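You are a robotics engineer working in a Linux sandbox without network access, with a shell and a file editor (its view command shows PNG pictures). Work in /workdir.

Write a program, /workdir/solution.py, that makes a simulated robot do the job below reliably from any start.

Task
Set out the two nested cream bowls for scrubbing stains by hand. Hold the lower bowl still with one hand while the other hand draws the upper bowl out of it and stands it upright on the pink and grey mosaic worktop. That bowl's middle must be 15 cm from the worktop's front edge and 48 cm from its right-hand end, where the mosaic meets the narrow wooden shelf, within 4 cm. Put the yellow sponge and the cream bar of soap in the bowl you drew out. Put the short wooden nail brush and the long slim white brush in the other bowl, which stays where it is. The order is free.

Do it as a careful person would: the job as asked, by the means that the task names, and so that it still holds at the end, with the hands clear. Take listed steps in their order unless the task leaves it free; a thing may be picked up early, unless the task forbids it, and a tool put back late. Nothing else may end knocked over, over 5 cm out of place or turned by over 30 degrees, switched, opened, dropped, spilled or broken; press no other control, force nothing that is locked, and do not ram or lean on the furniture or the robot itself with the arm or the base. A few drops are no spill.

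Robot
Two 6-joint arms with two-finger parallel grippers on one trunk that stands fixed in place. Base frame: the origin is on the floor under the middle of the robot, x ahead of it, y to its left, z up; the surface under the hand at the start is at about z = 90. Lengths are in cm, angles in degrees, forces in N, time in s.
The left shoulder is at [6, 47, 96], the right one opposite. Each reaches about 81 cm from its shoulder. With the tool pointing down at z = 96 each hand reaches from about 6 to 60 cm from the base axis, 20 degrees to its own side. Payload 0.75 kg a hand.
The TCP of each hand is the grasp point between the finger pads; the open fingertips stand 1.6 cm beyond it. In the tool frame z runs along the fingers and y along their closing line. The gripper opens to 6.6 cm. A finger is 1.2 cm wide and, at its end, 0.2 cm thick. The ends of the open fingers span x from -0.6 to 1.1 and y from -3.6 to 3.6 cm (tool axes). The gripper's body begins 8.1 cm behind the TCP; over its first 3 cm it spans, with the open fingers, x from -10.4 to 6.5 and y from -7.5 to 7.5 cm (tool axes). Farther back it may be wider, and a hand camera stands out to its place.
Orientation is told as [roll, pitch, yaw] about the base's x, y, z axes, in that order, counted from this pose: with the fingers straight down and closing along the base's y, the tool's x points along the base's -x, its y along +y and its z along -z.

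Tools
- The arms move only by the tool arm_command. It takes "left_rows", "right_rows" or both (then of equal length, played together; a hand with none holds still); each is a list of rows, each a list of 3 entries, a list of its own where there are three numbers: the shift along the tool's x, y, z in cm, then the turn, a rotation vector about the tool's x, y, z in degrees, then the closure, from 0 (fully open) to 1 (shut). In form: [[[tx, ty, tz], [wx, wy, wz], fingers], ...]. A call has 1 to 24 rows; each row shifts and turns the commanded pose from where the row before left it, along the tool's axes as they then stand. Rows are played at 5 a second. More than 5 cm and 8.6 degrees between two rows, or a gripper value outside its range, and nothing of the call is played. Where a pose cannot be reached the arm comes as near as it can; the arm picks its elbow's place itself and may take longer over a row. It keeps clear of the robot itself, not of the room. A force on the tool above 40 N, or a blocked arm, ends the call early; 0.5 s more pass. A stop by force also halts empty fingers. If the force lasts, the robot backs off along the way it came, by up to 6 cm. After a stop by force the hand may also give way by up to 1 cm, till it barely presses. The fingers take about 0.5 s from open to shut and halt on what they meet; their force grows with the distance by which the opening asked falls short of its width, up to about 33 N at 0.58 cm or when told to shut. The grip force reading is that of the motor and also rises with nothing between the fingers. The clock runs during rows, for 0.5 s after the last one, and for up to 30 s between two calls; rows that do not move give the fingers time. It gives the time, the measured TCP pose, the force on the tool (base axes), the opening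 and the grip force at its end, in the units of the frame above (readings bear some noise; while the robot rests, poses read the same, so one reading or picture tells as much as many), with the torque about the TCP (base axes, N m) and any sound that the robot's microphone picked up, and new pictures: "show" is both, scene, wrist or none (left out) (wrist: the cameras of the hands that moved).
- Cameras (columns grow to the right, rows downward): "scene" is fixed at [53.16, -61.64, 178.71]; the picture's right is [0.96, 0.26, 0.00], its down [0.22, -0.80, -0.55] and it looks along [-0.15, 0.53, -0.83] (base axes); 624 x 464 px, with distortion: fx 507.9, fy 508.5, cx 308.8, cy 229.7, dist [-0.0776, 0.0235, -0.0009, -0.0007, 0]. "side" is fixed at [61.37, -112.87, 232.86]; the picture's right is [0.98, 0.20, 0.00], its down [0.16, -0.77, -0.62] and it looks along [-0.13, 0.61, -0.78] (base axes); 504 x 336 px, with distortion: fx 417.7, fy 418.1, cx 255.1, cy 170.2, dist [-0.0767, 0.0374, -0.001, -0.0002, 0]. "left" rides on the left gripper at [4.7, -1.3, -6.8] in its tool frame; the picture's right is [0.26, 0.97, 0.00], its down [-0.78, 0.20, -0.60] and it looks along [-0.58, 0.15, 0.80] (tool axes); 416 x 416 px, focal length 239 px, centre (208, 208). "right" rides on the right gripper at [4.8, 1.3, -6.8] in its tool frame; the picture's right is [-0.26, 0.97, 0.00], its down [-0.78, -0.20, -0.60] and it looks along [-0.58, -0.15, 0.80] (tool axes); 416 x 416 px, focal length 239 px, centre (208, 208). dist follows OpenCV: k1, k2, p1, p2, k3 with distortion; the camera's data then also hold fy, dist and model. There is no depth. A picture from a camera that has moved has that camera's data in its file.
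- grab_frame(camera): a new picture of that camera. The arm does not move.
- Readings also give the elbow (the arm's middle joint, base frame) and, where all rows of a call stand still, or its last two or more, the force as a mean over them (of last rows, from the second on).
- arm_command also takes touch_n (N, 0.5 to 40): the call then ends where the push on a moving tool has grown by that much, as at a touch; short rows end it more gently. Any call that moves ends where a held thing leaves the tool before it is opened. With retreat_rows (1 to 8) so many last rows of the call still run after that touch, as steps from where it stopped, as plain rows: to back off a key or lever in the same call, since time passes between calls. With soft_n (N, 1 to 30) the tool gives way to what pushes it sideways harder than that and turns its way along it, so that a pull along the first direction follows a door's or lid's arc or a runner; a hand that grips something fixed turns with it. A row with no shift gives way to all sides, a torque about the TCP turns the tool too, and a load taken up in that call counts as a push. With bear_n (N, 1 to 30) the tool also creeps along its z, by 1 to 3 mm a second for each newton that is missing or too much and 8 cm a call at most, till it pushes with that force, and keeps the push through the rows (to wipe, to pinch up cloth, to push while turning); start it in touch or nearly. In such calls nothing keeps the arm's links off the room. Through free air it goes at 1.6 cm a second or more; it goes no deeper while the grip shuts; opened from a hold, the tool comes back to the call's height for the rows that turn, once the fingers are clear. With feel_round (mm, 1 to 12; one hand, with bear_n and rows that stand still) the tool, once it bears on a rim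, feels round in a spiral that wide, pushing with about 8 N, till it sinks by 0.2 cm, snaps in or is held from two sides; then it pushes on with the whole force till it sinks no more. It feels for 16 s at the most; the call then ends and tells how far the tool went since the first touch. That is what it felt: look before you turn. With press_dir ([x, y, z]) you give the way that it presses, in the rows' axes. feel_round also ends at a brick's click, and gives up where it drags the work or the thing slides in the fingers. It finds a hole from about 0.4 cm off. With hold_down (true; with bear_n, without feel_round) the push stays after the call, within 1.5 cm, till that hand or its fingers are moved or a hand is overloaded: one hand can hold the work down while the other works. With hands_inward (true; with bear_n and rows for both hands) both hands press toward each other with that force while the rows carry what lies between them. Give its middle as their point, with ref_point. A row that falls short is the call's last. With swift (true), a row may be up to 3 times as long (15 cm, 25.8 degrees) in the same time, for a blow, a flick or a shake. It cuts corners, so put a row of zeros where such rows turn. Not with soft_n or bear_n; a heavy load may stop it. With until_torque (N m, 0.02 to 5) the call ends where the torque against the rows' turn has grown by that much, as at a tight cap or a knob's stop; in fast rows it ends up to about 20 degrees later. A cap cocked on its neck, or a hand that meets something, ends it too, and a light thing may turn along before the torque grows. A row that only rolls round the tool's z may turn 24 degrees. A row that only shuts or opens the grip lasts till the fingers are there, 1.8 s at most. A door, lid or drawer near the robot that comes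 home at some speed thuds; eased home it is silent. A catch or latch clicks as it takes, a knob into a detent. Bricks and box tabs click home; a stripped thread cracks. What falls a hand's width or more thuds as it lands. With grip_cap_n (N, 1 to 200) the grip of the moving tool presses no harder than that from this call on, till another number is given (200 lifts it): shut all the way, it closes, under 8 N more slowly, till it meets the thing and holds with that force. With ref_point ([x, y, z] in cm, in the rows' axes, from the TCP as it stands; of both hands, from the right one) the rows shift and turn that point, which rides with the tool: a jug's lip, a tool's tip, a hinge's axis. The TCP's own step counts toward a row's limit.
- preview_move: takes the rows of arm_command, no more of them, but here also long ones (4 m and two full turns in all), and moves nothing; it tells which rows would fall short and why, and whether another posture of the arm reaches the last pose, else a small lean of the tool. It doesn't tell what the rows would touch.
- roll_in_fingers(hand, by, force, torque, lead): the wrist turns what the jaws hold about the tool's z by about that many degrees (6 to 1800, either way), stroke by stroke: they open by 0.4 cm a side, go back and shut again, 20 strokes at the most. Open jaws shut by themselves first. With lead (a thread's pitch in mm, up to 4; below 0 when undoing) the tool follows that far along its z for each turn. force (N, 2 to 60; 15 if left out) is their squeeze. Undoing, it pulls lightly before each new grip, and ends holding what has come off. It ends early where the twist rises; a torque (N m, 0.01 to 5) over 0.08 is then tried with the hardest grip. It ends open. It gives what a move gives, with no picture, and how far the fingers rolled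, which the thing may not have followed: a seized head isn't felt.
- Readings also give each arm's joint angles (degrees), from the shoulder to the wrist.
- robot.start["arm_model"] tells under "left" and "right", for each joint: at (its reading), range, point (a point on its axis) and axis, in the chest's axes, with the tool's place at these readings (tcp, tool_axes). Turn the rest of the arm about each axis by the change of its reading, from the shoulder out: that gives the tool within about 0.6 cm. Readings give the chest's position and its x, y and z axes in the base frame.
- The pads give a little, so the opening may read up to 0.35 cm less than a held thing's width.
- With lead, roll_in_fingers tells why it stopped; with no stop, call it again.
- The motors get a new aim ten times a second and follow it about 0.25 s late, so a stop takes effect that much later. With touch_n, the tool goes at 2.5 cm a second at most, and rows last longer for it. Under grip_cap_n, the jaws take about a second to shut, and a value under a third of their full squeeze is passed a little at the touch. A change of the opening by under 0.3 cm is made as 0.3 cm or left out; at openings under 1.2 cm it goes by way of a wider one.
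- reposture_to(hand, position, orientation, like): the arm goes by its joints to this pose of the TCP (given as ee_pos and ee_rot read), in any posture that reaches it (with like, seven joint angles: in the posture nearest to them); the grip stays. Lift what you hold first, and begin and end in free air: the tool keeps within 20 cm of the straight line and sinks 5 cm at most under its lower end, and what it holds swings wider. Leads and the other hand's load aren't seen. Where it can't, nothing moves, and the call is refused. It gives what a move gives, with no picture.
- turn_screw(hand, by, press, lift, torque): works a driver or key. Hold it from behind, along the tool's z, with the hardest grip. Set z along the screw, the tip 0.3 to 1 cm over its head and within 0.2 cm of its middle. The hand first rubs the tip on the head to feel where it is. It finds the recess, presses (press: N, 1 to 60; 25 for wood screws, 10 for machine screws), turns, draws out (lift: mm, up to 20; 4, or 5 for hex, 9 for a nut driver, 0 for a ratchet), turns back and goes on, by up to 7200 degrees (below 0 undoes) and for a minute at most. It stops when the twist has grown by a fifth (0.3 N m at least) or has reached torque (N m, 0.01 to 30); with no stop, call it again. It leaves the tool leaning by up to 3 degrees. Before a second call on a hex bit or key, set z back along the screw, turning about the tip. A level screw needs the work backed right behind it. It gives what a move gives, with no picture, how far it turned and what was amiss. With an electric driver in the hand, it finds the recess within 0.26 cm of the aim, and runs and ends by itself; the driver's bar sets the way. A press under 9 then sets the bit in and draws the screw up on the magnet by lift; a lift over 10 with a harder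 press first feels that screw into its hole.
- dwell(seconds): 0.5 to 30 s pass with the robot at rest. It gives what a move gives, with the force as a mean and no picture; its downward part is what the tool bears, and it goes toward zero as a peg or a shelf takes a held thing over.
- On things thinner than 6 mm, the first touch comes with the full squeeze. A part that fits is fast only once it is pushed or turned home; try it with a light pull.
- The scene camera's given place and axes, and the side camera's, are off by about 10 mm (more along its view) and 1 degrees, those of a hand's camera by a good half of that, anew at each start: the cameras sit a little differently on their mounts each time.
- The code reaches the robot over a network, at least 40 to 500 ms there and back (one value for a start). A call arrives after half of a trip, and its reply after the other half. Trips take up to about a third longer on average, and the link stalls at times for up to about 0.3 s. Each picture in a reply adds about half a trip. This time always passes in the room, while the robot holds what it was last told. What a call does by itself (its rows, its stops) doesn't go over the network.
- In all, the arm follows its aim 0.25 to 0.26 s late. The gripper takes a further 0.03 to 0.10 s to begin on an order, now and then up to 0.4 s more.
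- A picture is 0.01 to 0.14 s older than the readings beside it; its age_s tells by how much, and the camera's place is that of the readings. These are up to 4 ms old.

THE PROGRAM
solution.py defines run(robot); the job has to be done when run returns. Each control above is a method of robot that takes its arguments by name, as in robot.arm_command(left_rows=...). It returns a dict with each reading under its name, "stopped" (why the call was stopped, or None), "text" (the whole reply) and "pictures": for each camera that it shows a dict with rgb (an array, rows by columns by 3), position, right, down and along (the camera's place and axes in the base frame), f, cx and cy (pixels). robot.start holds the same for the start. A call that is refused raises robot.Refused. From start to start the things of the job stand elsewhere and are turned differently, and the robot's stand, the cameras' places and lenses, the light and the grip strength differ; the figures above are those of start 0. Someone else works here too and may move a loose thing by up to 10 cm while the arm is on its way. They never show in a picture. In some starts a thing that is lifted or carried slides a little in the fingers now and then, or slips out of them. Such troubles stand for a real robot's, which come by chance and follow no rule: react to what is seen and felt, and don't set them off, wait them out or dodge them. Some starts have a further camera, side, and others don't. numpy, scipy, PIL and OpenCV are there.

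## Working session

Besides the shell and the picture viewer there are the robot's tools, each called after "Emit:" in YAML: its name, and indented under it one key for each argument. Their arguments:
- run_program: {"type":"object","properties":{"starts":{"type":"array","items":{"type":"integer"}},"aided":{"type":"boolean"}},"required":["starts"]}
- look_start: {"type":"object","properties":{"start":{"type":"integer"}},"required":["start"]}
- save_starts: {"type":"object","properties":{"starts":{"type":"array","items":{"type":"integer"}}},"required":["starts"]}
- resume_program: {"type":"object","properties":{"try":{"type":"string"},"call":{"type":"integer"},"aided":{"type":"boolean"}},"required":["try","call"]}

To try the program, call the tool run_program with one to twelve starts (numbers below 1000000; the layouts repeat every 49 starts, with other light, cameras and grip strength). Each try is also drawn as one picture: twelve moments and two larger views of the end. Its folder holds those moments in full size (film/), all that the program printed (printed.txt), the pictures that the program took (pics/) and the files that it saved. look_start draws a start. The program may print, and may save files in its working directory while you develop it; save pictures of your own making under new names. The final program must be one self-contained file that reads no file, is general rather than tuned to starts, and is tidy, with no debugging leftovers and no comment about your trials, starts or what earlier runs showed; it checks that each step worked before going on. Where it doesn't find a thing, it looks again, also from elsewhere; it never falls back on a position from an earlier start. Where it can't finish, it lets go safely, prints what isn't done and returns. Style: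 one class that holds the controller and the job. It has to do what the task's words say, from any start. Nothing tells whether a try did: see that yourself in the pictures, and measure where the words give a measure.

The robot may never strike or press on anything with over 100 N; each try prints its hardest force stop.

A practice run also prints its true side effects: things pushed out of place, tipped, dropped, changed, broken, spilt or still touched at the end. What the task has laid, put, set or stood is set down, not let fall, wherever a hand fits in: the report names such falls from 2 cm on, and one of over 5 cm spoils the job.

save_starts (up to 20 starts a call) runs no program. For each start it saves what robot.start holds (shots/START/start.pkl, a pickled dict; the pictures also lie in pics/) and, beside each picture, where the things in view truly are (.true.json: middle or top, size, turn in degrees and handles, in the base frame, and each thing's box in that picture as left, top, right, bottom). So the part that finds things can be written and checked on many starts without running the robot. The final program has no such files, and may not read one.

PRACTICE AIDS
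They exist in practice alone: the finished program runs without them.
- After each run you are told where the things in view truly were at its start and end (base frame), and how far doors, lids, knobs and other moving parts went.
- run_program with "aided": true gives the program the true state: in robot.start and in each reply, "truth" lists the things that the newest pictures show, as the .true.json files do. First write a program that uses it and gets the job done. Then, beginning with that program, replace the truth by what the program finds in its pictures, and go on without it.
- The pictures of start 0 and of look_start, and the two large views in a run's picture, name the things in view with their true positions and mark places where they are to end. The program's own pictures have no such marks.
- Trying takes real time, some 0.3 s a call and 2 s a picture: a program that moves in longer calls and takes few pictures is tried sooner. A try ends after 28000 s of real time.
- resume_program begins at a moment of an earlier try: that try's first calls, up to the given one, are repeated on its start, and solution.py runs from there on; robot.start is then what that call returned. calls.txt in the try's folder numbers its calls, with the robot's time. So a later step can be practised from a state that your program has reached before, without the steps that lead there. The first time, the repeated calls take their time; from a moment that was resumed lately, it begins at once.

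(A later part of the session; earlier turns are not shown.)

```bash
cd /workdir && ls && ls src && wc -l src/* && cat mk.sh && cat src/a_mosaic.py
```

```text
base_exp.py
bundle.py
crops.py
data
det1.py
dl.py
feat1.py
fing.pkl
fing.py
fing2.py
fing3.py
fing4.py
fing5.py
fing6.py
fric.py
fric2.py
fric3.py
geo.py
grid.py
kin.pkl
kin1.py
kin2.py
lattice.py
map.pkl
mk.sh
mkmap.py
mkshots.py
mont.py
offl.py
pics
plan1.py
plan2.py
prof.py
replay.py
runs
shape1.py
shots
show1.py
solution.py
src
start0
stat1.py
summ.py
summ2.py
t1.py
t2.py
v
a_mosaic.py
b_fingers.py
c1_colour.py
c2_room.py
d2_see.py
d_control.py
e_plan.py
f_draw.py
x_dev.py
x_exp1.py
x_exp2.py
x_exp3.py
x_exp4.py
x_exp5.py
x_exp6.py
x_exp7.py
  290 src/a_mosaic.py
   67 src/b_fingers.py
  258 src/c1_colour.py
   77 src/c2_room.py
   88 src/d2_see.py
  264 src/d_control.py
  127 src/e_plan.py
  127 src/f_draw.py
   34 src/x_dev.py
   29 src/x_exp1.py
   42 src/x_exp2.py
   52 src/x_exp3.py
   26 src/x_exp4.py
   53 src/x_exp5.py
   34 src/x_exp6.py
   22 src/x_exp7.py
 1590 total
cd /workdir/src; cat a_mosaic.py b_fingers.py c1_colour.py c2_room.py d_control.py d2_see.py e_plan.py f_draw.py $(ls g_job.py 2>/dev/null) "$@" > ../solution.py
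from collections import namedtuple
from functools import lru_cache
from itertools import product

import cv2
import numpy as np
from scipy.ndimage import distance_transform_edt, map_coordinates
from scipy.optimize import least_squares
from scipy.spatial import cKDTree
from scipy.spatial.transform import Rotation

# The mosaic as seen from the robot: '#' is a pink tile, '.' a grey one.
TILES = """
.##..#.###.##.##.#.#..#
.##.#.#..##.#.#.##.#..#
.##.#.#.######...##.###
..#.#.#.##.#..#.#.#.##.
.###.#####.#...######.#
###..##.###.##..#.##.#.
#.#..##.#.#.#.###.#.###
###.#.####.#..#.##.#.#.
.##.#.##.##.#.#.##.####
#.##.##.###.###.#.##.##
#..##?????#.#.##.#.#.#.
##.#.?????.#.#..##.#.##
.#.#.##..#.##.#..#.#.#.
.#..#####.????.###.##.#
##.##..#...???.#.##.#..
#####.#.#.????.##.#.#..
#.####.#.#.??.##.#.#.#.
#.##.###..#.###.#...##.
.#.###.##.##.#.####.#.#
###.#.##...#...###.#.##
"""
PINK = np.array([[c == '#' for c in row[::-1]] for row in TILES.split()[::-1]])
DEPTH, FRONT_WIDTH, BACK_WIDTH = 60.35, 70.6, 68.37
GROUT = 0.45
MAP_SCALE, MAP_MARGIN = 4, 12
UP = np.array([0.0, 0.0, 1.0])


# ---------------------------------------------------------------- geometry

def turn(vector):
    """The rotation matrix of a rotation vector in degrees."""
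    return Rotation.from_rotvec(vector, degrees=True).as_matrix()


def turn_vector(matrix):
    return Rotation.from_matrix(matrix).as_rotvec(degrees=True)


def unit(v):
    return np.asarray(v, float) / np.linalg.norm(v)


def heading(degrees):
    return np.array([np.cos(np.radians(degrees)), np.sin(np.radians(degrees)), 0.0])


def make_view(picture, place, axes):
    """A picture with its camera's place and axes (columns: right, down, along)."""
    rgb = np.asarray(picture['rgb'], np.float32)
    return {'rgb': rgb, 'log': np.log(rgb + 6), 'p': place, 'R': axes,
            'f': np.array([picture['f'], picture.get('fy', picture['f'])]),
            'c': np.array([picture['cx'], picture['cy']]),
            'dist': np.array(picture.get('dist', np.zeros(5)), float)}


def project(view, points):
    d = (np.asarray(points, float) - view['p']) @ view['R']
    xy = np.clip(d[..., :2] / np.maximum(d[..., 2:], 1e-3), -1.5, 1.5)
    if view['dist'].any():
        k1, k2, p1, p2, k3 = view['dist']
        x, y = xy[..., 0], xy[..., 1]
        r = x * x + y * y
        g = 1 + r * (k1 + r * (k2 + r * k3))
        xy = np.stack([x * g + 2 * p1 * x * y + p2 * (r + 2 * x * x),
                       y * g + p1 * (r + 2 * y * y) + 2 * p2 * x * y], -1)
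    return xy * view['f'] + view['c']


def rays(view, pixels):
    """Directions through the pixels, in the camera's axes."""
    xy = (np.asarray(pixels, float).reshape(-1, 2) - view['c']) / view['f']
    if view['dist'].any():
        xy = cv2.undistortPoints(xy[:, None], np.eye(3), view['dist'])[:, 0]
    return np.column_stack([xy, np.ones(len(xy))])


def on_plane(view, directions, z=0.0):
    d = directions @ view['R'].T
    return view['p'] + d * ((z - view['p'][2]) / np.minimum(d[..., 2], -1e-3))[..., None]


def nudged(view, change):
    """The view turned by change[:3] and shifted by change[3:]."""
    return {**view, 'R': turn(change[:3]) @ view['R'], 'p': view['p'] + change[3:]}


def sample(image, pixels):
    return map_coordinates(image, [pixels[..., 1], pixels[..., 0]], order=1, mode='nearest')


def in_picture(view, pixels, margin=2):
    size = np.array(view['rgb'].shape[1::-1])
    return np.all((pixels > margin) & (pixels < size - 1 - margin), -1)


def blur(image, sigma):
    return cv2.GaussianBlur(image, (0, 0), sigma)


# ---------------------------------------------------------------- the mosaic

def tile_point(row, column):
    """The worktop point at these tile counts from the front edge and the right-hand end."""
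    u, v = np.broadcast_arrays(row / PINK.shape[0], column / PINK.shape[1])
    return np.stack([u * DEPTH, v * (FRONT_WIDTH + u * (BACK_WIDTH - FRONT_WIDTH)), 0 * u], -1)


def tile_counts(points):
    u = points[..., 0] / DEPTH
    v = points[..., 1] / (FRONT_WIDTH + np.clip(u, 0, 1) * (BACK_WIDTH - FRONT_WIDTH))
    return u * PINK.shape[0], v * PINK.shape[1]


def on_mosaic(points, margin=0.0):
    x, y = points[..., 0], points[..., 1]
    width = FRONT_WIDTH + x / DEPTH * (BACK_WIDTH - FRONT_WIDTH)
    return (x > -margin) & (x < DEPTH + margin) & (y > -margin) & (y < width + margin)


def on_pink(points, inset=0.0):
    """Whether the points lie on a pink tile, at least inset (in tiles) from its grout line."""
    row, column = tile_counts(points)
    pink = PINK[np.clip(row, 0, PINK.shape[0] - 1).astype(int),
                np.clip(column, 0, PINK.shape[1] - 1).astype(int)]
    inner = np.maximum(abs(row % 1 - 0.5), abs(column % 1 - 0.5)) < 0.5 - inset
    return pink & inner & on_mosaic(points)


def ground_grid(x_range, y_range, scale):
    x, y = np.meshgrid(np.arange(*x_range, 1 / scale), np.arange(*y_range, 1 / scale), indexing='ij')
    return np.stack([x, y, 0 * x], -1)


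def pink_map(sigma):
    grid = ground_grid((-MAP_MARGIN, DEPTH + MAP_MARGIN), (-MAP_MARGIN, FRONT_WIDTH + MAP_MARGIN), MAP_SCALE)
    return blur(on_pink(grid, 0.05).astype(np.float32), sigma * MAP_SCALE)


def pink_borders():
    """Points on the sides of the pink tiles, with the direction into the tile."""
    row, column = np.nonzero(PINK)
    points, inward = [], []
    for dr, dc in ((-1, 0), (1, 0), (0, -1), (0, 1)):
        for along in (-0.2, 0.2):
            r, c = row + 0.5 + dr / 2 + along * dc, column + 0.5 + dc / 2 + along * dr
            keep = (r > 0) & (r < PINK.shape[0]) & (c > 0) & (c < PINK.shape[1])
            direction = np.tile([-dr, -dc, 0.0], (keep.sum(), 1))
            points.append(tile_point(r[keep], c[keep]) + direction * GROUT / 2)
            inward.append(direction)
    return np.vstack(points), np.vstack(inward)


PINK_MAPS = {sigma: pink_map(sigma) for sigma in (1.0, 0.5)}
BORDERS, INWARD = pink_borders()


def redness(view):
    return view['log'][..., 0] - view['log'][..., 1]


def find_worktop(view, height):
    """Where the mosaic's front right corner lies in a base-frame view: (place, axes, match)."""
    pattern = PINK_MAPS[0.5][::2, ::2]
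    pattern = (pattern - blur(pattern, 6))[2 * MAP_MARGIN:-2 * MAP_MARGIN, 2 * MAP_MARGIN:-2 * MAP_MARGIN]
    grid = ground_grid((-10, 130), (-85, 85), MAP_SCALE / 2)
    red, best = blur(redness(view), 1), None
    for yaw in np.arange(-15, 15.1, 1.5):
        axes = turn(UP * yaw)
        pixels = project(view, grid @ axes.T + UP * height)
        top = sample(red, pixels)
        top = np.clip(top - blur(top, 6), -0.15, 0.15) * in_picture(view, pixels)
        match = cv2.matchTemplate(top.astype(np.float32), pattern, cv2.TM_CCORR)
        at = np.unravel_index(match.argmax(), match.shape)
        if best is None or match[at] > best[2]:
            best = axes @ grid[at] + UP * height, axes, match[at]
    return best[:2]


def match_pattern(view, hidden, spread):
    """Turn and shift a view, by about spread degrees at most, till the tile pattern fits."""
    height, width = hidden.shape
    pixels = np.mgrid[3:width - 3:5, 3:height - 3:5].reshape(2, -1).T
    directions = rays(view, pixels)
    ground = on_plane(view, directions)
    colour = blur(view['log'], 1.2)[pixels[:, 1], pixels[:, 0]]
    steep = view['p'][2] / np.linalg.norm(ground - view['p'], axis=1)
    keep = on_mosaic(ground, -0.5) & (steep > 0.35) & ~hidden[pixels[:, 1], pixels[:, 0]]
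    if keep.sum() < 150:
        return view, 0.0
    yellow = colour[:, 1] - colour[:, 2]
    keep &= (yellow < np.percentile(yellow[keep], 30) + 0.12)
    keep &= colour[:, 0] > np.percentile(colour[keep, 0], 80) - 1.1
    chosen = np.flatnonzero(keep)
    chosen = chosen[np.linspace(0, len(chosen) - 1, min(len(chosen), 1500)).astype(int)]
    directions, red = directions[chosen], (colour[:, 0] - colour[:, 1])[chosen]
    red = np.clip(red, *np.percentile(red, [15, 85]))
    red = (red - red.mean()) / (red.std() + 1e-6)

    def expected(change, sigma):
        at = (on_plane(nudged(view, change), directions)[:, :2] + MAP_MARGIN) * MAP_SCALE
        value = sample(PINK_MAPS[sigma], at[:, ::-1])
        return (value - value.mean()) / (value.std() + 1e-6)

    def settle(change, sigma):
        weight = np.repeat([2 / spread, 1.0], 3)
        return least_squares(lambda c: np.r_[expected(c + change, sigma) - red, (c + change) * weight],
                             np.zeros(6), jac=lambda c: numeric_jacobian(
                                 lambda k: np.r_[expected(k + change, sigma) - red, (k + change) * weight], c, 0.05),
                             max_nfev=12).x + change

    tilts = np.arange(-spread, spread + 0.1, 1.5)
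    guesses = [np.array([a, b, c, 0, 0, 0]) for a in tilts for b in tilts for c in tilts[1::2]]
    guesses.sort(key=lambda g: -expected(g, 1.0) @ red)
    seeds = [np.zeros(6)]
    for guess in guesses:
        if len(seeds) < 4 and all(abs(guess - s)[:2].max() > 2 for s in seeds[1:]):
            seeds.append(guess)
    fits = [settle(settle(seed, 1.0), 0.5) for seed in seeds]
    scores = [expected(fit, 0.5) @ red / len(red) for fit in fits]
    return nudged(view, fits[int(np.argmax(scores))]), max(scores)


def numeric_jacobian(function, x, step):
    middle = function(x)
    return np.column_stack([(function(x + step * e) - middle) / step for e in np.eye(len(x))])


def peak_offset(profiles):
    """For each row: the place of its maximum, between samples and counted from the middle, and its value."""
    n = profiles.shape[1]
    k = np.clip(profiles.argmax(1), 1, n - 2)
    left, middle, right = (profiles[np.arange(len(k)), k + i] for i in (-1, 0, 1))
    fine = 0.5 * (left - right) / np.minimum(left - 2 * middle + right, -1e-9)
    return k + np.clip(fine, -1, 1) - (n - 1) / 2, middle


def match_borders(view, hidden, reach):
    """Refine a view on the sides of the pink tiles. Returns it and the number of sides that agree."""
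    pixels = project(view, BORDERS)
    along = np.cross(INWARD, UP)
    tangent = project(view, BORDERS + 0.1 * along) - pixels
    normal = tangent[:, ::-1] * [1, -1] / (np.linalg.norm(tangent, axis=1, keepdims=True) + 1e-9)
    gain = np.sum((project(view, BORDERS + 0.1 * INWARD) - pixels) * normal, 1) / 0.1
    keep = in_picture(view, pixels, 6) & (abs(gain) > 1.6) & (sample(hidden.astype(np.float32), pixels) == 0)
    if keep.sum() < 20:
        return view, 0
    points, inward, along, normal, gain = (a[keep] for a in (BORDERS, INWARD, along, normal, gain))
    steps = np.linspace(-reach - 0.2, reach + 0.2, int(2 * reach / 0.05) + 9)
    strip = (points[:, None, None] + steps[None, :, None, None] * inward[:, None, None]
             + np.linspace(-0.4, 0.4, 5)[None, None, :, None] * along[:, None, None])
    profile = sample(blur(view['log'][..., 1], 0.6), project(view, strip)).mean(2)
    offset, drop = peak_offset(profile[:, :-6] - profile[:, 6:])
    good = (drop > 0.06) & (drop < 1.1) & (abs(offset) * 0.05 < reach)
    if good.sum() < 20:
        return view, 0
    seen = project(view, points + inward * offset[:, None] * (steps[1] - steps[0]))
    points, normal, gain, seen = points[good], normal[good], gain[good], seen[good]
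    scale = np.sign(gain) / np.hypot(0.25, 0.03 * gain)

    def misfit(x):
        gap = np.sum((project(nudged(view, x[:6]), points) - seen) * normal, 1)
        return (gap + x[6] * gain) * scale + x[7]

    fit = least_squares(misfit, np.zeros(8), loss='cauchy', f_scale=reach * 3)
    return nudged(view, fit.x[:6]), int(np.sum(abs(fit.fun) < 1.5))


def register(view, hidden, spread):
    """The view with its camera's true pose over the worktop, or None if the mosaic isn't recognised."""
    view, score = match_pattern(view, hidden, spread)
    if score < 0.5:
        return None
    for reach in (0.6, 0.3):
        view, agreeing = match_borders(view, hidden, reach)
    view['quality'] = (round(float(score), 2), agreeing)
    return view if agreeing >= 50 else None
```

```bash
cd /workdir && cat src/b_fingers.py src/c1_colour.py src/c2_room.py
```

```text
# ---------------------------------------------------------------- the fingers

# Poses of a hand are those of the point between its fingertips, which lies here in the tool frame.
TIP = np.array([0.37, 0.0, 1.55])
# A finger's outline from that point (y from its pad): the corners of its end, then one on each long side.
FINGER = np.array([[0.5, 0.02, 0.045], [-0.5, -0.015, -0.045], [1.0, 1.24, -2.6], [-1.44, 0.25, -2.6]])


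def finger_outline(width):
    """Points along the outline of both fingers, each with a second point farther along the same edge."""
    points, ahead = [], []
    for side in (-1, 1):
        near, far, back, inner = (FINGER + [0, width / 2, 0]) * [1, side, 1]
        for a, b, shares in ((back, near, np.linspace(0, 0.75, 12)), (near, far, np.linspace(0.15, 0.85, 6)),
                             (far, inner, np.linspace(0.08, 1, 14))):
            points.append(a + shares[:, None] * (b - a))
            ahead.append(points[-1] + side * 0.01 * (b - a))
    return np.vstack(points), np.vstack(ahead)


def fit_mount(views, width):
    """A hand camera's true place on its gripper, from views in the hand's frame, and the share of the
    fingers' outline that agrees."""
    given = views[0]
    image = np.mean([v['log'][..., 0] for v in views], 0)
    points, ahead = finger_outline(width)

    def outline(view, shift=0.0):
        pixels = project(view, points - shift)
        tangent = project(view, ahead - shift) - pixels
        return pixels, tangent[..., ::-1] * [-1, 1] / np.linalg.norm(tangent, axis=-1, keepdims=True)

    def refine(change):
        for reach in (5, 3, 2, 2):
            pixels, outward = outline(nudged(given, change))
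            steps = np.arange(-reach - 1, reach + 1.1, 0.5)
            profile = sample(sharp, pixels[:, None] + steps[:, None] * outward[:, None])
            offset, rise = peak_offset(profile[:, 4:] - profile[:, :-4])
            good = (rise > 0.08) & in_picture(given, pixels, 5)
            seen = pixels + outward * offset[:, None] * 0.5
            fit = least_squares(lambda x: np.r_[np.sum((project(nudged(given, x), points) - seen) * outward, 1)[good],
                                                x[:3] * reach / 2], change, loss='soft_l1', f_scale=0.5)
            change = fit.x
        return nudged(given, change), np.sum(abs(fit.fun[:-3]) < 0.8) / len(points)

    span = np.arange(-2.1, 2.11, 0.15)
    shifts = np.stack(np.meshgrid(span, span[2:-2], span), -1).reshape(-1, 1, 3)
    pixels, outward = outline(given, shifts)
    sharp, soft = blur(image, 0.8), blur(image, 1.5)
    rise = sample(soft, pixels + 3 * outward) - sample(soft, pixels - 3 * outward)
    score = np.mean(np.clip(rise, -0.3, 0.3) * in_picture(given, pixels), 1)
    return max((refine(np.r_[0, 0, 0, shifts[k, 0]]) for k in np.argsort(-score)[:6]), key=lambda fit: fit[1])


def finger_mask(mount, width):
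    """Where the fingers and their holders stand in a hand camera's picture."""
    mask = np.zeros(mount['rgb'].shape[:2], np.uint8)
    near, far, back, inner = FINGER
    finger = [near, far, near + 1.9 * (back - near), far + 3.0 * (inner - far), (1.5, 0.5, -5.0), (-2.5, 3.5, -6.5)]
    holder = [(1.4, 1.4, -3.8), (1.4, 2.4, -3.8), (2.0, 0.5, -5.2), (2.0, 3.5, -5.2), (0.5, 0.5, -7), (0.5, 4.0, -7)]
    for side in (-1, 1):
        for corners in (finger, holder):
            pixels = project(mount, (np.array(corners) + [0, width / 2, 0]) * [1, side, 1])
            cv2.fillConvexPoly(mask, cv2.convexHull(pixels.round().astype(np.int32)), 1)
    return cv2.dilate(mask, np.ones((7, 7), np.uint8)) > 0


# ---------------------------------------------------------------- the things' shapes

def rounded_block(length, width, low, high, corner, chamfer):
    """The corner points of a block along x."""
    angles = np.radians((np.arange(4)[:, None] * 90 + [0, 30, 60, 90]).ravel())
    middles = np.repeat([[1, 1], [-1, 1], [-1, -1], [1, -1]], 4, 0) * [length / 2 - corner, width / 2 - corner]
    ring = np.column_stack([np.cos(angles), np.sin(angles)])
    return np.vstack([np.column_stack([middles + ring * (corner - inset), np.full(16, z)]) for z, inset in
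                      ((low, chamfer), (low + chamfer, 0), (high - chamfer, 0), (high, chamfer))])


def circle(radius, z, count=48):
    angles = np.linspace(0, 2 * np.pi, count, endpoint=False)
    return np.column_stack([radius * np.cos(angles), radius * np.sin(angles), np.full(count, z)])


RIM_RADIUS, RIM_HEIGHT, WALL, NEST = 7.45, 6.8, 0.35, 2.5
# A bowl's outside as radius and height.
PROFILE = np.array([[3.3, 0], [3.66, 0.5], [4.16, 1], [4.84, 1.5], [5.37, 2], [5.87, 2.5], [6.24, 3], [6.54, 3.5],
                    [6.79, 4], [6.98, 4.5], [7.16, 5], [7.3, 5.5], [7.4, 6.1], [RIM_RADIUS, RIM_HEIGHT - 0.05]])
BOWL = np.vstack([circle(*ring) for ring in PROFILE])
# The middle line of the white brush's handle; its head lies toward x.
HANDLE = np.array([[-7.8, -0.1, 0.6], [-5.3, -0.2, 1.0], [-3, -0.33, 1.65], [-1, -0.36, 1.76], [1, -0.29, 1.65], [4, -0.05, 1.4]])
HANDLE_RINGS = HANDLE[:, None] + circle(1, 0, 12)[:, [2, 0, 1]] * [0, 0.62, 0.52]

BOWLS = ('lower bowl', 'upper bowl')
ROUND = (*BOWLS, 'stack')
# Each thing as it lies on the worktop: the convex parts that show its colour.
SHAPES = {
    'lower bowl': [BOWL],
    'upper bowl': [BOWL],
    'stack': [BOWL, BOWL + UP * NEST],
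    'sponge': [rounded_block(8.7, 5.8, 0, 2.8, 0.4, 0.25)],
    'soap': [rounded_block(7.4, 4.6, 0, 2.0, 0.9, 0.45)],
    'nail brush': [rounded_block(9.5, 3.6, 1.4, 3.4, 1.0, 0.35)],
    'white brush': [rounded_block(3.8, 1.3, 0.1, 2.0, 0.1, 0.05) + [5.9, 0, 0]]
                   + [HANDLE_RINGS[k:k + 2].reshape(-1, 3) for k in range(len(HANDLE) - 1)],
}


def parts_at(kind, place, axes):
    return [part @ axes.T + place for part in SHAPES[kind]]


def silhouette(view, parts, grow=0):
    mask = np.zeros(view['rgb'].shape[:2], np.uint8)
    for part in parts:
        part = part[(part - view['p']) @ view['R'][:, 2] > 0.5]
        if len(part) > 2:
            cv2.fillConvexPoly(mask, cv2.convexHull((8 * project(view, part)).astype(np.int32)), 1, shift=3)
    return cv2.dilate(mask, np.ones((2 * grow + 1, 2 * grow + 1), np.uint8)) > 0


def outline(view, parts):
    """Points on the silhouette of convex parts: their places, their outward directions in the picture, their parts."""
    hulls, points, normals, owners = [], [], [], []
    for owner, part in enumerate(parts):
        part = part[(part - view['p']) @ view['R'][:, 2] > 0.5]
        pixels = project(view, part).astype(np.float32)
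        order = cv2.convexHull(pixels, returnPoints=False)[:, 0] if len(part) > 2 else []
        hulls.append(pixels[order])
        for a, b in zip(order, np.roll(order, -1)):
            length = min(np.linalg.norm(pixels[b] - pixels[a]) / 3, np.linalg.norm(part[b] - part[a]) / 0.25)
            count = int(length + 0.7)
            for share in (np.arange(count) + 0.5) / max(count, 1):
                points.append(part[a] + share * (part[b] - part[a]))
                normals.append(unit((pixels[b] - pixels[a])[::-1] * [1, -1]))
                owners.append(owner)
    points, normals, owners = np.reshape(points, (-1, 3)), np.reshape(normals, (-1, 2)), np.array(owners, int)
    pixels = project(view, points)
    keep = in_picture(view, pixels, 4)
    for other, hull in enumerate(hulls):
        for k in np.flatnonzero(keep & (owners != other) & (len(hull) > 2)):
            keep[k] = cv2.pointPolygonTest(hull, (pixels[k] + normals[k]).tolist(), False) < 0
    return points[keep], normals[keep], owners[keep]


# ---------------------------------------------------------------- finding the things

def chroma(log):
    """Yellowness, redness and brightness of logarithmic colours."""
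    red, green, blue = np.moveaxis(log, -1, 0)
    return np.stack([(red + green) / 2 - blue, red - green, green], -1)


def add_colours(view):
    """Give a registered view its colours relative to the grey tiles nearby, and what lies under each pixel."""
    height, width = view['hidden'].shape
    ground = on_plane(view, rays(view, np.mgrid[:height, :width].reshape(2, -1).T[:, ::-1])).reshape(height, width, 3)
    colour = chroma(blur(view['log'], 0.7))
    row, column = tile_counts(ground)
    inset = 0.5 - np.maximum(abs(row % 1 - 0.5), abs(column % 1 - 0.5))
    mosaic = on_mosaic(ground, -0.2) & (np.linalg.norm(ground - view['p'], axis=-1) < 4.5 * view['p'][2])
    chosen = np.flatnonzero(mosaic & ~view['hidden'] & (inset > 0.22))
    chosen = chosen[np.linspace(0, len(chosen) - 1, 900).astype(int)]
    points, tiles = ground.reshape(-1, 3)[chosen], colour.reshape(-1, 3)[chosen]
    pink = on_pink(points)
    plain = tiles[:, 2] > np.percentile(tiles[:, 2], 85) - 1.3
    plain &= tiles[:, 0] < np.percentile(tiles[plain, 0], 15) + 0.13
    to_pink = np.array([0.04, 0.19, -0.45])
    if min((plain & pink).sum(), (plain & ~pink).sum()) > 30:
        to_pink = np.median(tiles[plain & pink], 0) - np.median(tiles[plain & ~pink], 0)
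    grey = tiles - pink[:, None] * to_pink
    usual = np.median(grey[plain], 0)
    trust = plain / (1 + np.sum(((grey - usual) / [0.07, 0.07, 0.5]) ** 2, 1)) ** 2
    coarse = np.clip(ground[6::12, 6::12, None, :2], 0, [DEPTH, FRONT_WIDTH])
    weight = trust * np.exp(-np.sum((coarse - points[:, :2]) ** 2, -1) / 80)
    field = (weight @ grey + usual) / (weight.sum(-1, keepdims=True) + 1)
    colour = colour - cv2.resize(field.astype(np.float32), (width, height))
    view.update(colour=colour, mosaic=mosaic, grout=inset < 0.13, pink=on_pink(ground, 0.13), to_pink=to_pink,
                hidden=view['hidden'] | (cv2.dilate((colour[..., 2] < -1.05).astype(np.uint8), np.ones((3, 3))) > 0))
    return view


def ramp(value, low, high):
    return np.clip((value - low) / (high - low), 0, 1)


def likeness(view, kind):
    """How much each pixel has the thing's colour, from 0 to 1."""
    yellow, red, bright = np.moveaxis(view['colour'], -1, 0)
    cream = yellow - 0.3 * red
    if kind == 'sponge':
        return ramp(cream, 0.45, 0.75)
    if kind == 'nail brush':
        return ramp(cream, 0.1, 0.36) * ramp(red, 0.09, 0.15) * ramp(cream, 0.75, 0.6)
    if kind == 'white brush':
        pale = bright - 1.5 * red + 2 * np.clip(cream, -0.05, 0.05)
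        over_pink = ramp(pale / (1.5 * view['to_pink'][1] - view['to_pink'][2]), -0.65, -0.25)
        return np.where(view['pink'], over_pink, 0.15 + 0.85 * ramp(pale, -0.05, 0.45)) * ramp(cream, 0.2, 0.13)
    return ramp(cream, 0.03, 0.17) * ramp(cream, 0.45, 0.35) * ramp(red, 0.19, 0.13)


def evidence(view, kind, covered):
    """For each pixel: 1 speaks for the thing, -1 against it."""
    votes = 2 * likeness(view, kind) - 1
    votes = np.where(view['mosaic'], votes, np.minimum(votes, 0) * (kind != 'white brush'))
    if kind == 'white brush':
        votes = np.where(view['grout'], 0.5 * votes, votes)
    return np.where(view['hidden'] | covered, 0, votes).astype(np.float32)


def probes(kind):
    """Points inside a thing, and points around it."""
    if kind == 'white brush':
        x = np.linspace(-7.3, 7.3, 19)
        line = np.column_stack([x, np.interp(x, *HANDLE.T[:2]), np.interp(x, *HANDLE.T[::2]).round(0).clip(0.8, 1.6)])
        return line, np.vstack([line[::2] + [0, 1.7, 0], line[::2] - [0, 1.7, 0], line[[0, -1]] * [1.25, 1, 1]])
    if kind in ROUND:
        top = RIM_HEIGHT + NEST * (kind == 'stack')
        inside = np.vstack([circle(6.8, top - 0.3, 16), circle(3.5, top - 0.3, 8), circle(5.8, 3, 8), circle(3.2, 0.8, 6)])
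        return inside, circle(9.2, top - 0.3, 16)
    low, high = SHAPES[kind][0].min(0), SHAPES[kind][0].max(0)
    box = np.stack(np.meshgrid(np.linspace(-1, 1, 5), [-1, 0, 1], [0]), -1).reshape(-1, 3)
    rim = box[abs(box).max(1) == 1]
    return box * (high - 0.6) + UP * (low + high) / 2, rim * (high + 1.5) + UP * (low + high) / 2


def search(views, kind, covers, near=None, reach=0.0, height=0.0):
    """The best place and yaw for a thing that stands at this height, with a score of 1 for a clear view of it.
    covers holds the parts of other things; near and reach limit the search."""
    scale, pad = 2.5, 25
    low, high = np.array([0.0, 0.0]), np.array([DEPTH - 8, FRONT_WIDTH + 1])
    if near is not None:
        low, high = near[:2] - reach, near[:2] + reach
    grid = ground_grid(*np.transpose([low - pad / scale, high + pad / scale]), scale)
    inside, around = probes(kind)
    layers = {z: np.zeros(grid.shape[:2], np.float32) for z in inside[:, 2]}
    seen = np.zeros(grid.shape[:2], np.float32)
    for view in views:
        votes = evidence(view, kind, silhouette(view, covers, 2))
        for z in layers:
            points = grid + UP * (z + height)
            pixels = project(view, points)
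            visible = in_picture(view, pixels) & ((points - view['p']) @ view['R'][:, 2] > 1)
            layers[z] += blur(sample(votes, pixels) * visible, 0.5)
            seen += blur(1.0 * (sample(abs(votes), pixels) * visible > 0), 3) / len(layers)
    rows, columns = np.array(grid.shape[:2]) - 2 * pad

    def mean_at(points, axes):
        shifts = (points @ axes.T * scale).round().astype(int) + pad
        return sum(layers[z][i:i + rows, j:j + columns] for (i, j, _), z in zip(shifts, points[:, 2])) / len(points)

    best = (-1.0, None, 0.0)
    for yaw in [0] if kind in ROUND else range(0, 360, 4) if kind == 'white brush' else range(0, 180, 6):
        axes = turn(UP * yaw)
        within, without = mean_at(inside, axes), mean_at(around, axes)
        score = (within + np.minimum(within, -without)) / 2
        score = score / np.sqrt(np.maximum(seen[pad:pad + rows, pad:pad + columns], 1))
        i, j = np.unravel_index(score.argmax(), score.shape)
        if score[i, j] > best[0]:
            best = float(score[i, j]), grid[i + pad, j + pad] + UP * height, yaw
    return best


def edges(view, kind, parts, covered, reach):
    """Where the picture shows the parts' outline, at most reach cm from where it is expected.
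    Returns the outline's points, directions and parts, the pixels seen, and how many points were in view."""
    points, normals, owners = outline(view, parts)
    pixels = project(view, points)
    gain = view['f'][0] / np.median((np.vstack(parts) - view['p']) @ view['R'][:, 2]).clip(5)
    half = int(2 * max(reach * gain, 1.5)) + 3
    strip = pixels[:, None] + np.arange(-half, half + 1)[:, None] * 0.5 * normals[:, None]
    blocked = view['hidden'] | covered
    if kind == 'white brush':
        profile = np.stack([sample(view['colour'][..., k], strip) for k in range(3)], -1) @ [2, -1.5, 1]
        step, least = abs(profile[:, :-6] - profile[:, 6:]), 0.07
        grout = sample((view['grout'] & view['mosaic']).astype(np.float32), strip) > 0.5
        step *= np.where(grout[:, 6:] | grout[:, 3:-3], 0.25, 1)
    else:
        profile = sample(view['colour'] @ [1, -0.3, 0], strip)
        step, least = profile[:, :-6] - profile[:, 6:], {'sponge': 0.25, 'nail brush': 0.12}.get(kind, 0.05)
    clear = sample(blocked.astype(np.float32), strip).max(1, initial=0) == 0
    offset, strength = peak_offset(step)
    good = clear & (strength > least) & (abs(offset) < half - 3.5)
    return points[good], normals[good], owners[good], (pixels + normals * offset[:, None] * 0.5)[good], clear.sum()


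def fit_outline(views, kind, pose_of, start, leeway, covers=(), reaches=(0.9, 0.5, 0.25)):
    """Refine the numbers from which pose_of makes the (place, axes) of each part. leeway tells how far each may be
    off. Returns them and the share of the outline in view that agrees."""
    numbers, leeway = np.array(start, float), np.array(leeway, float)
    covered = [silhouette(view, covers, 2) for view in views]
    for reach in reaches:
        poses = pose_of(numbers)
        parts = [part @ axes.T + place for part, (place, axes) in zip(SHAPES[kind], poses)]
        found = [edges(view, kind, parts, mask, reach) for view, mask in zip(views, covered)]
        own = []
        for points, _, owners, _, _ in found:
            places, axes = (np.array(column)[owners] for column in zip(*poses))
            own.append(np.einsum('nij,ni->nj', axes, points - places))

        def misfit(trial):
            places, axes = (np.array(column) for column in zip(*pose_of(trial)))
            gaps = []
            for view, local, (_, normals, owners, seen, _) in zip(views, own, found):
                points = np.einsum('nij,nj->ni', axes[owners], local) + places[owners]
                gain = view['f'][0] / np.linalg.norm(points - view['p'], axis=1)
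                gaps.append(np.sum((project(view, points) - seen) * normals, 1) / np.hypot(0.6, 0.07 * gain))
            gaps, scale = np.concatenate(gaps), max(1, 3 * reach)
            return np.r_[np.sign(gaps) * scale * np.sqrt(np.log1p((gaps / scale) ** 2)), (trial - start) / leeway]

        fit = least_squares(misfit, numbers, x_scale=leeway, max_nfev=15)
        numbers = fit.x
    return numbers, np.sum(abs(fit.fun[:-len(numbers)]) < 1.1) / max(sum(f[-1] for f in found), 12)


def fit_lying(views, kind, place, yaw, covers=()):
    """Refine the place and yaw of a thing that lies flat. Returns them and the outline's agreement."""
    def pose_of(numbers):
        return [(np.r_[numbers[:2], place[2]], turn(UP * numbers[2]))] * len(SHAPES[kind])

    turns = (0, 180) if kind == 'white brush' else (0,)
    fits = [fit_outline(views, kind, pose_of, [*place[:2], yaw + flip], [1, 1, 10], covers) for flip in turns]
    numbers, share = max(fits, key=lambda fit: fit[1])
    return np.r_[numbers[:2], place[2]], numbers[2], share


# ---------------------------------------------------------------- room to move

SIZES = {'sponge': np.array([8.7, 5.8, 2.8]), 'soap': np.array([7.4, 4.6, 2.0]),
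         'nail brush': np.array([9.5, 3.6, 3.4]), 'white brush': np.array([15.6, 1.9, 2.6])}
# A bowl's inside as radius and height.
HOLLOW = np.array([[0, 0.95], [3.3, 1.05], [4.25, 1.5], [4.86, 2], [5.38, 2.5], [5.8, 3], [6.13, 3.5], [6.4, 4],
                   [6.8, 5], [7.05, 6.1], [RIM_RADIUS - WALL, RIM_HEIGHT], [RIM_RADIUS, RIM_HEIGHT]])
# Cuts through a finger: how far behind its tip, from and to which x, and how thick.
FINGER_CUTS = np.array([[0, -0.5, 0.5, 0.2], [2.6, -1.44, 1.0, 1.24], [5, -2.3, 1.5, 2.3], [7, -2.8, 2.0, 4.0],
                        [9.7, -2.8, 2.0, 4.2]])


def box_points(*spans):
    return np.stack(np.meshgrid(*spans), -1).reshape(-1, 3)


def bowl_distances():
    """The distance from a bowl's wall, in steps of 0.05 over the radius and the height (from -8)."""
    wall = np.zeros((320, 480), np.uint8)
    cv2.fillPoly(wall, [((np.vstack([[0, 0], PROFILE, HOLLOW[::-1]]) + [0, 8]) * 20).round().astype(np.int32)[:, ::-1]], 1)
    return (distance_transform_edt(1 - wall) - distance_transform_edt(wall)) / 20


def skin(kind):
    """Points spread over a thing's surface."""
    if kind in BOWLS:
        return BOWL[::3]
    if kind == 'white brush':
        x = np.arange(-7.8, 4, 0.3)
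        line = np.column_stack([x, np.interp(x, *HANDLE.T[:2]), np.interp(x, *HANDLE.T[::2])])
        handle = line[:, None] + [[0, -0.6, 0], [0, 0, -0.55], [0, 0.6, 0]]
        return np.vstack([handle.reshape(-1, 3), box_points(np.linspace(4, 7.8, 8), [-0.65, 0.65], [0.1, 2.0])])
    length, width, height = SIZES[kind]
    underside = box_points(np.linspace(-1, 1, 7) * (length / 2 - 1), np.linspace(-1, 1, 5) * (width / 2 - 0.3), [0])
    return np.vstack([rounded_block(length, width, 0, height, 0.7, 0.25), underside])


BOWL_DISTANCES = bowl_distances()
SKINS = {name: skin(name) for name in (*BOWLS, *SIZES)}


@lru_cache
def gripper_points(width):
    """Points on a gripper that is this far open, in the frame of its fingertips."""
    behind = np.arange(0, 9.6, 0.5)
    low, high, thick = (np.interp(behind, FINGER_CUTS[:, 0], column)[:, None] for column in FINGER_CUTS.T[1:])
    across, outward = np.array([[0, 0.5, 1, 0, 1, 0, 0.25, 0.5, 0.75, 1], [0, 0, 0, 0.5, 0.5, 1, 1, 1, 1, 1]])
    x, y = low + across * (high - low), width / 2 + outward * thick
    finger = np.stack([x, y, 0 * x - behind[:, None]], -1).reshape(-1, 3)
    body = box_points(np.linspace(-10.8, 6.1, 10), np.linspace(-7.5, 7.5, 8), [-9.7, -12.7])
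    camera = box_points([2.4, 4.4, 6.4], [-3, -1, 1, 3], [-7.0])
    return np.vstack([finger, finger * [1, -1, 1], body, camera])


def placed(points, pose):
    return points @ pose[1].T + pose[0]


def distance(name, pose, points):
    """How far the points are from a thing; less than 0 inside it."""
    local = (points - pose[0]) @ pose[1]
    if name in BOWLS:
        radius, height = np.hypot(local[..., 0], local[..., 1]), local[..., 2] + 8
        return BOWL_DISTANCES[np.minimum(radius * 20, 319).astype(int), np.clip(height * 20, 0, 479).astype(int)]
    excess = abs(local - UP * SIZES[name][2] / 2) - SIZES[name] / 2
    return np.linalg.norm(np.maximum(excess, 0), axis=-1) + np.minimum(excess.max(-1), 0)


def top(name, pose, points):
    """The height of a level thing's upper surface at these points, or 0 beside it."""
    local = (points - pose[0]) @ pose[1]
    if name in BOWLS:
        radius = np.hypot(local[..., 0], local[..., 1])
        return (np.interp(radius, *HOLLOW.T) + pose[0][2]) * (radius < RIM_RADIUS + 0.1)
    return (SIZES[name][2] + pose[0][2]) * np.all(abs(local[..., :2]) < SIZES[name][:2] / 2 + 0.2, -1)
```

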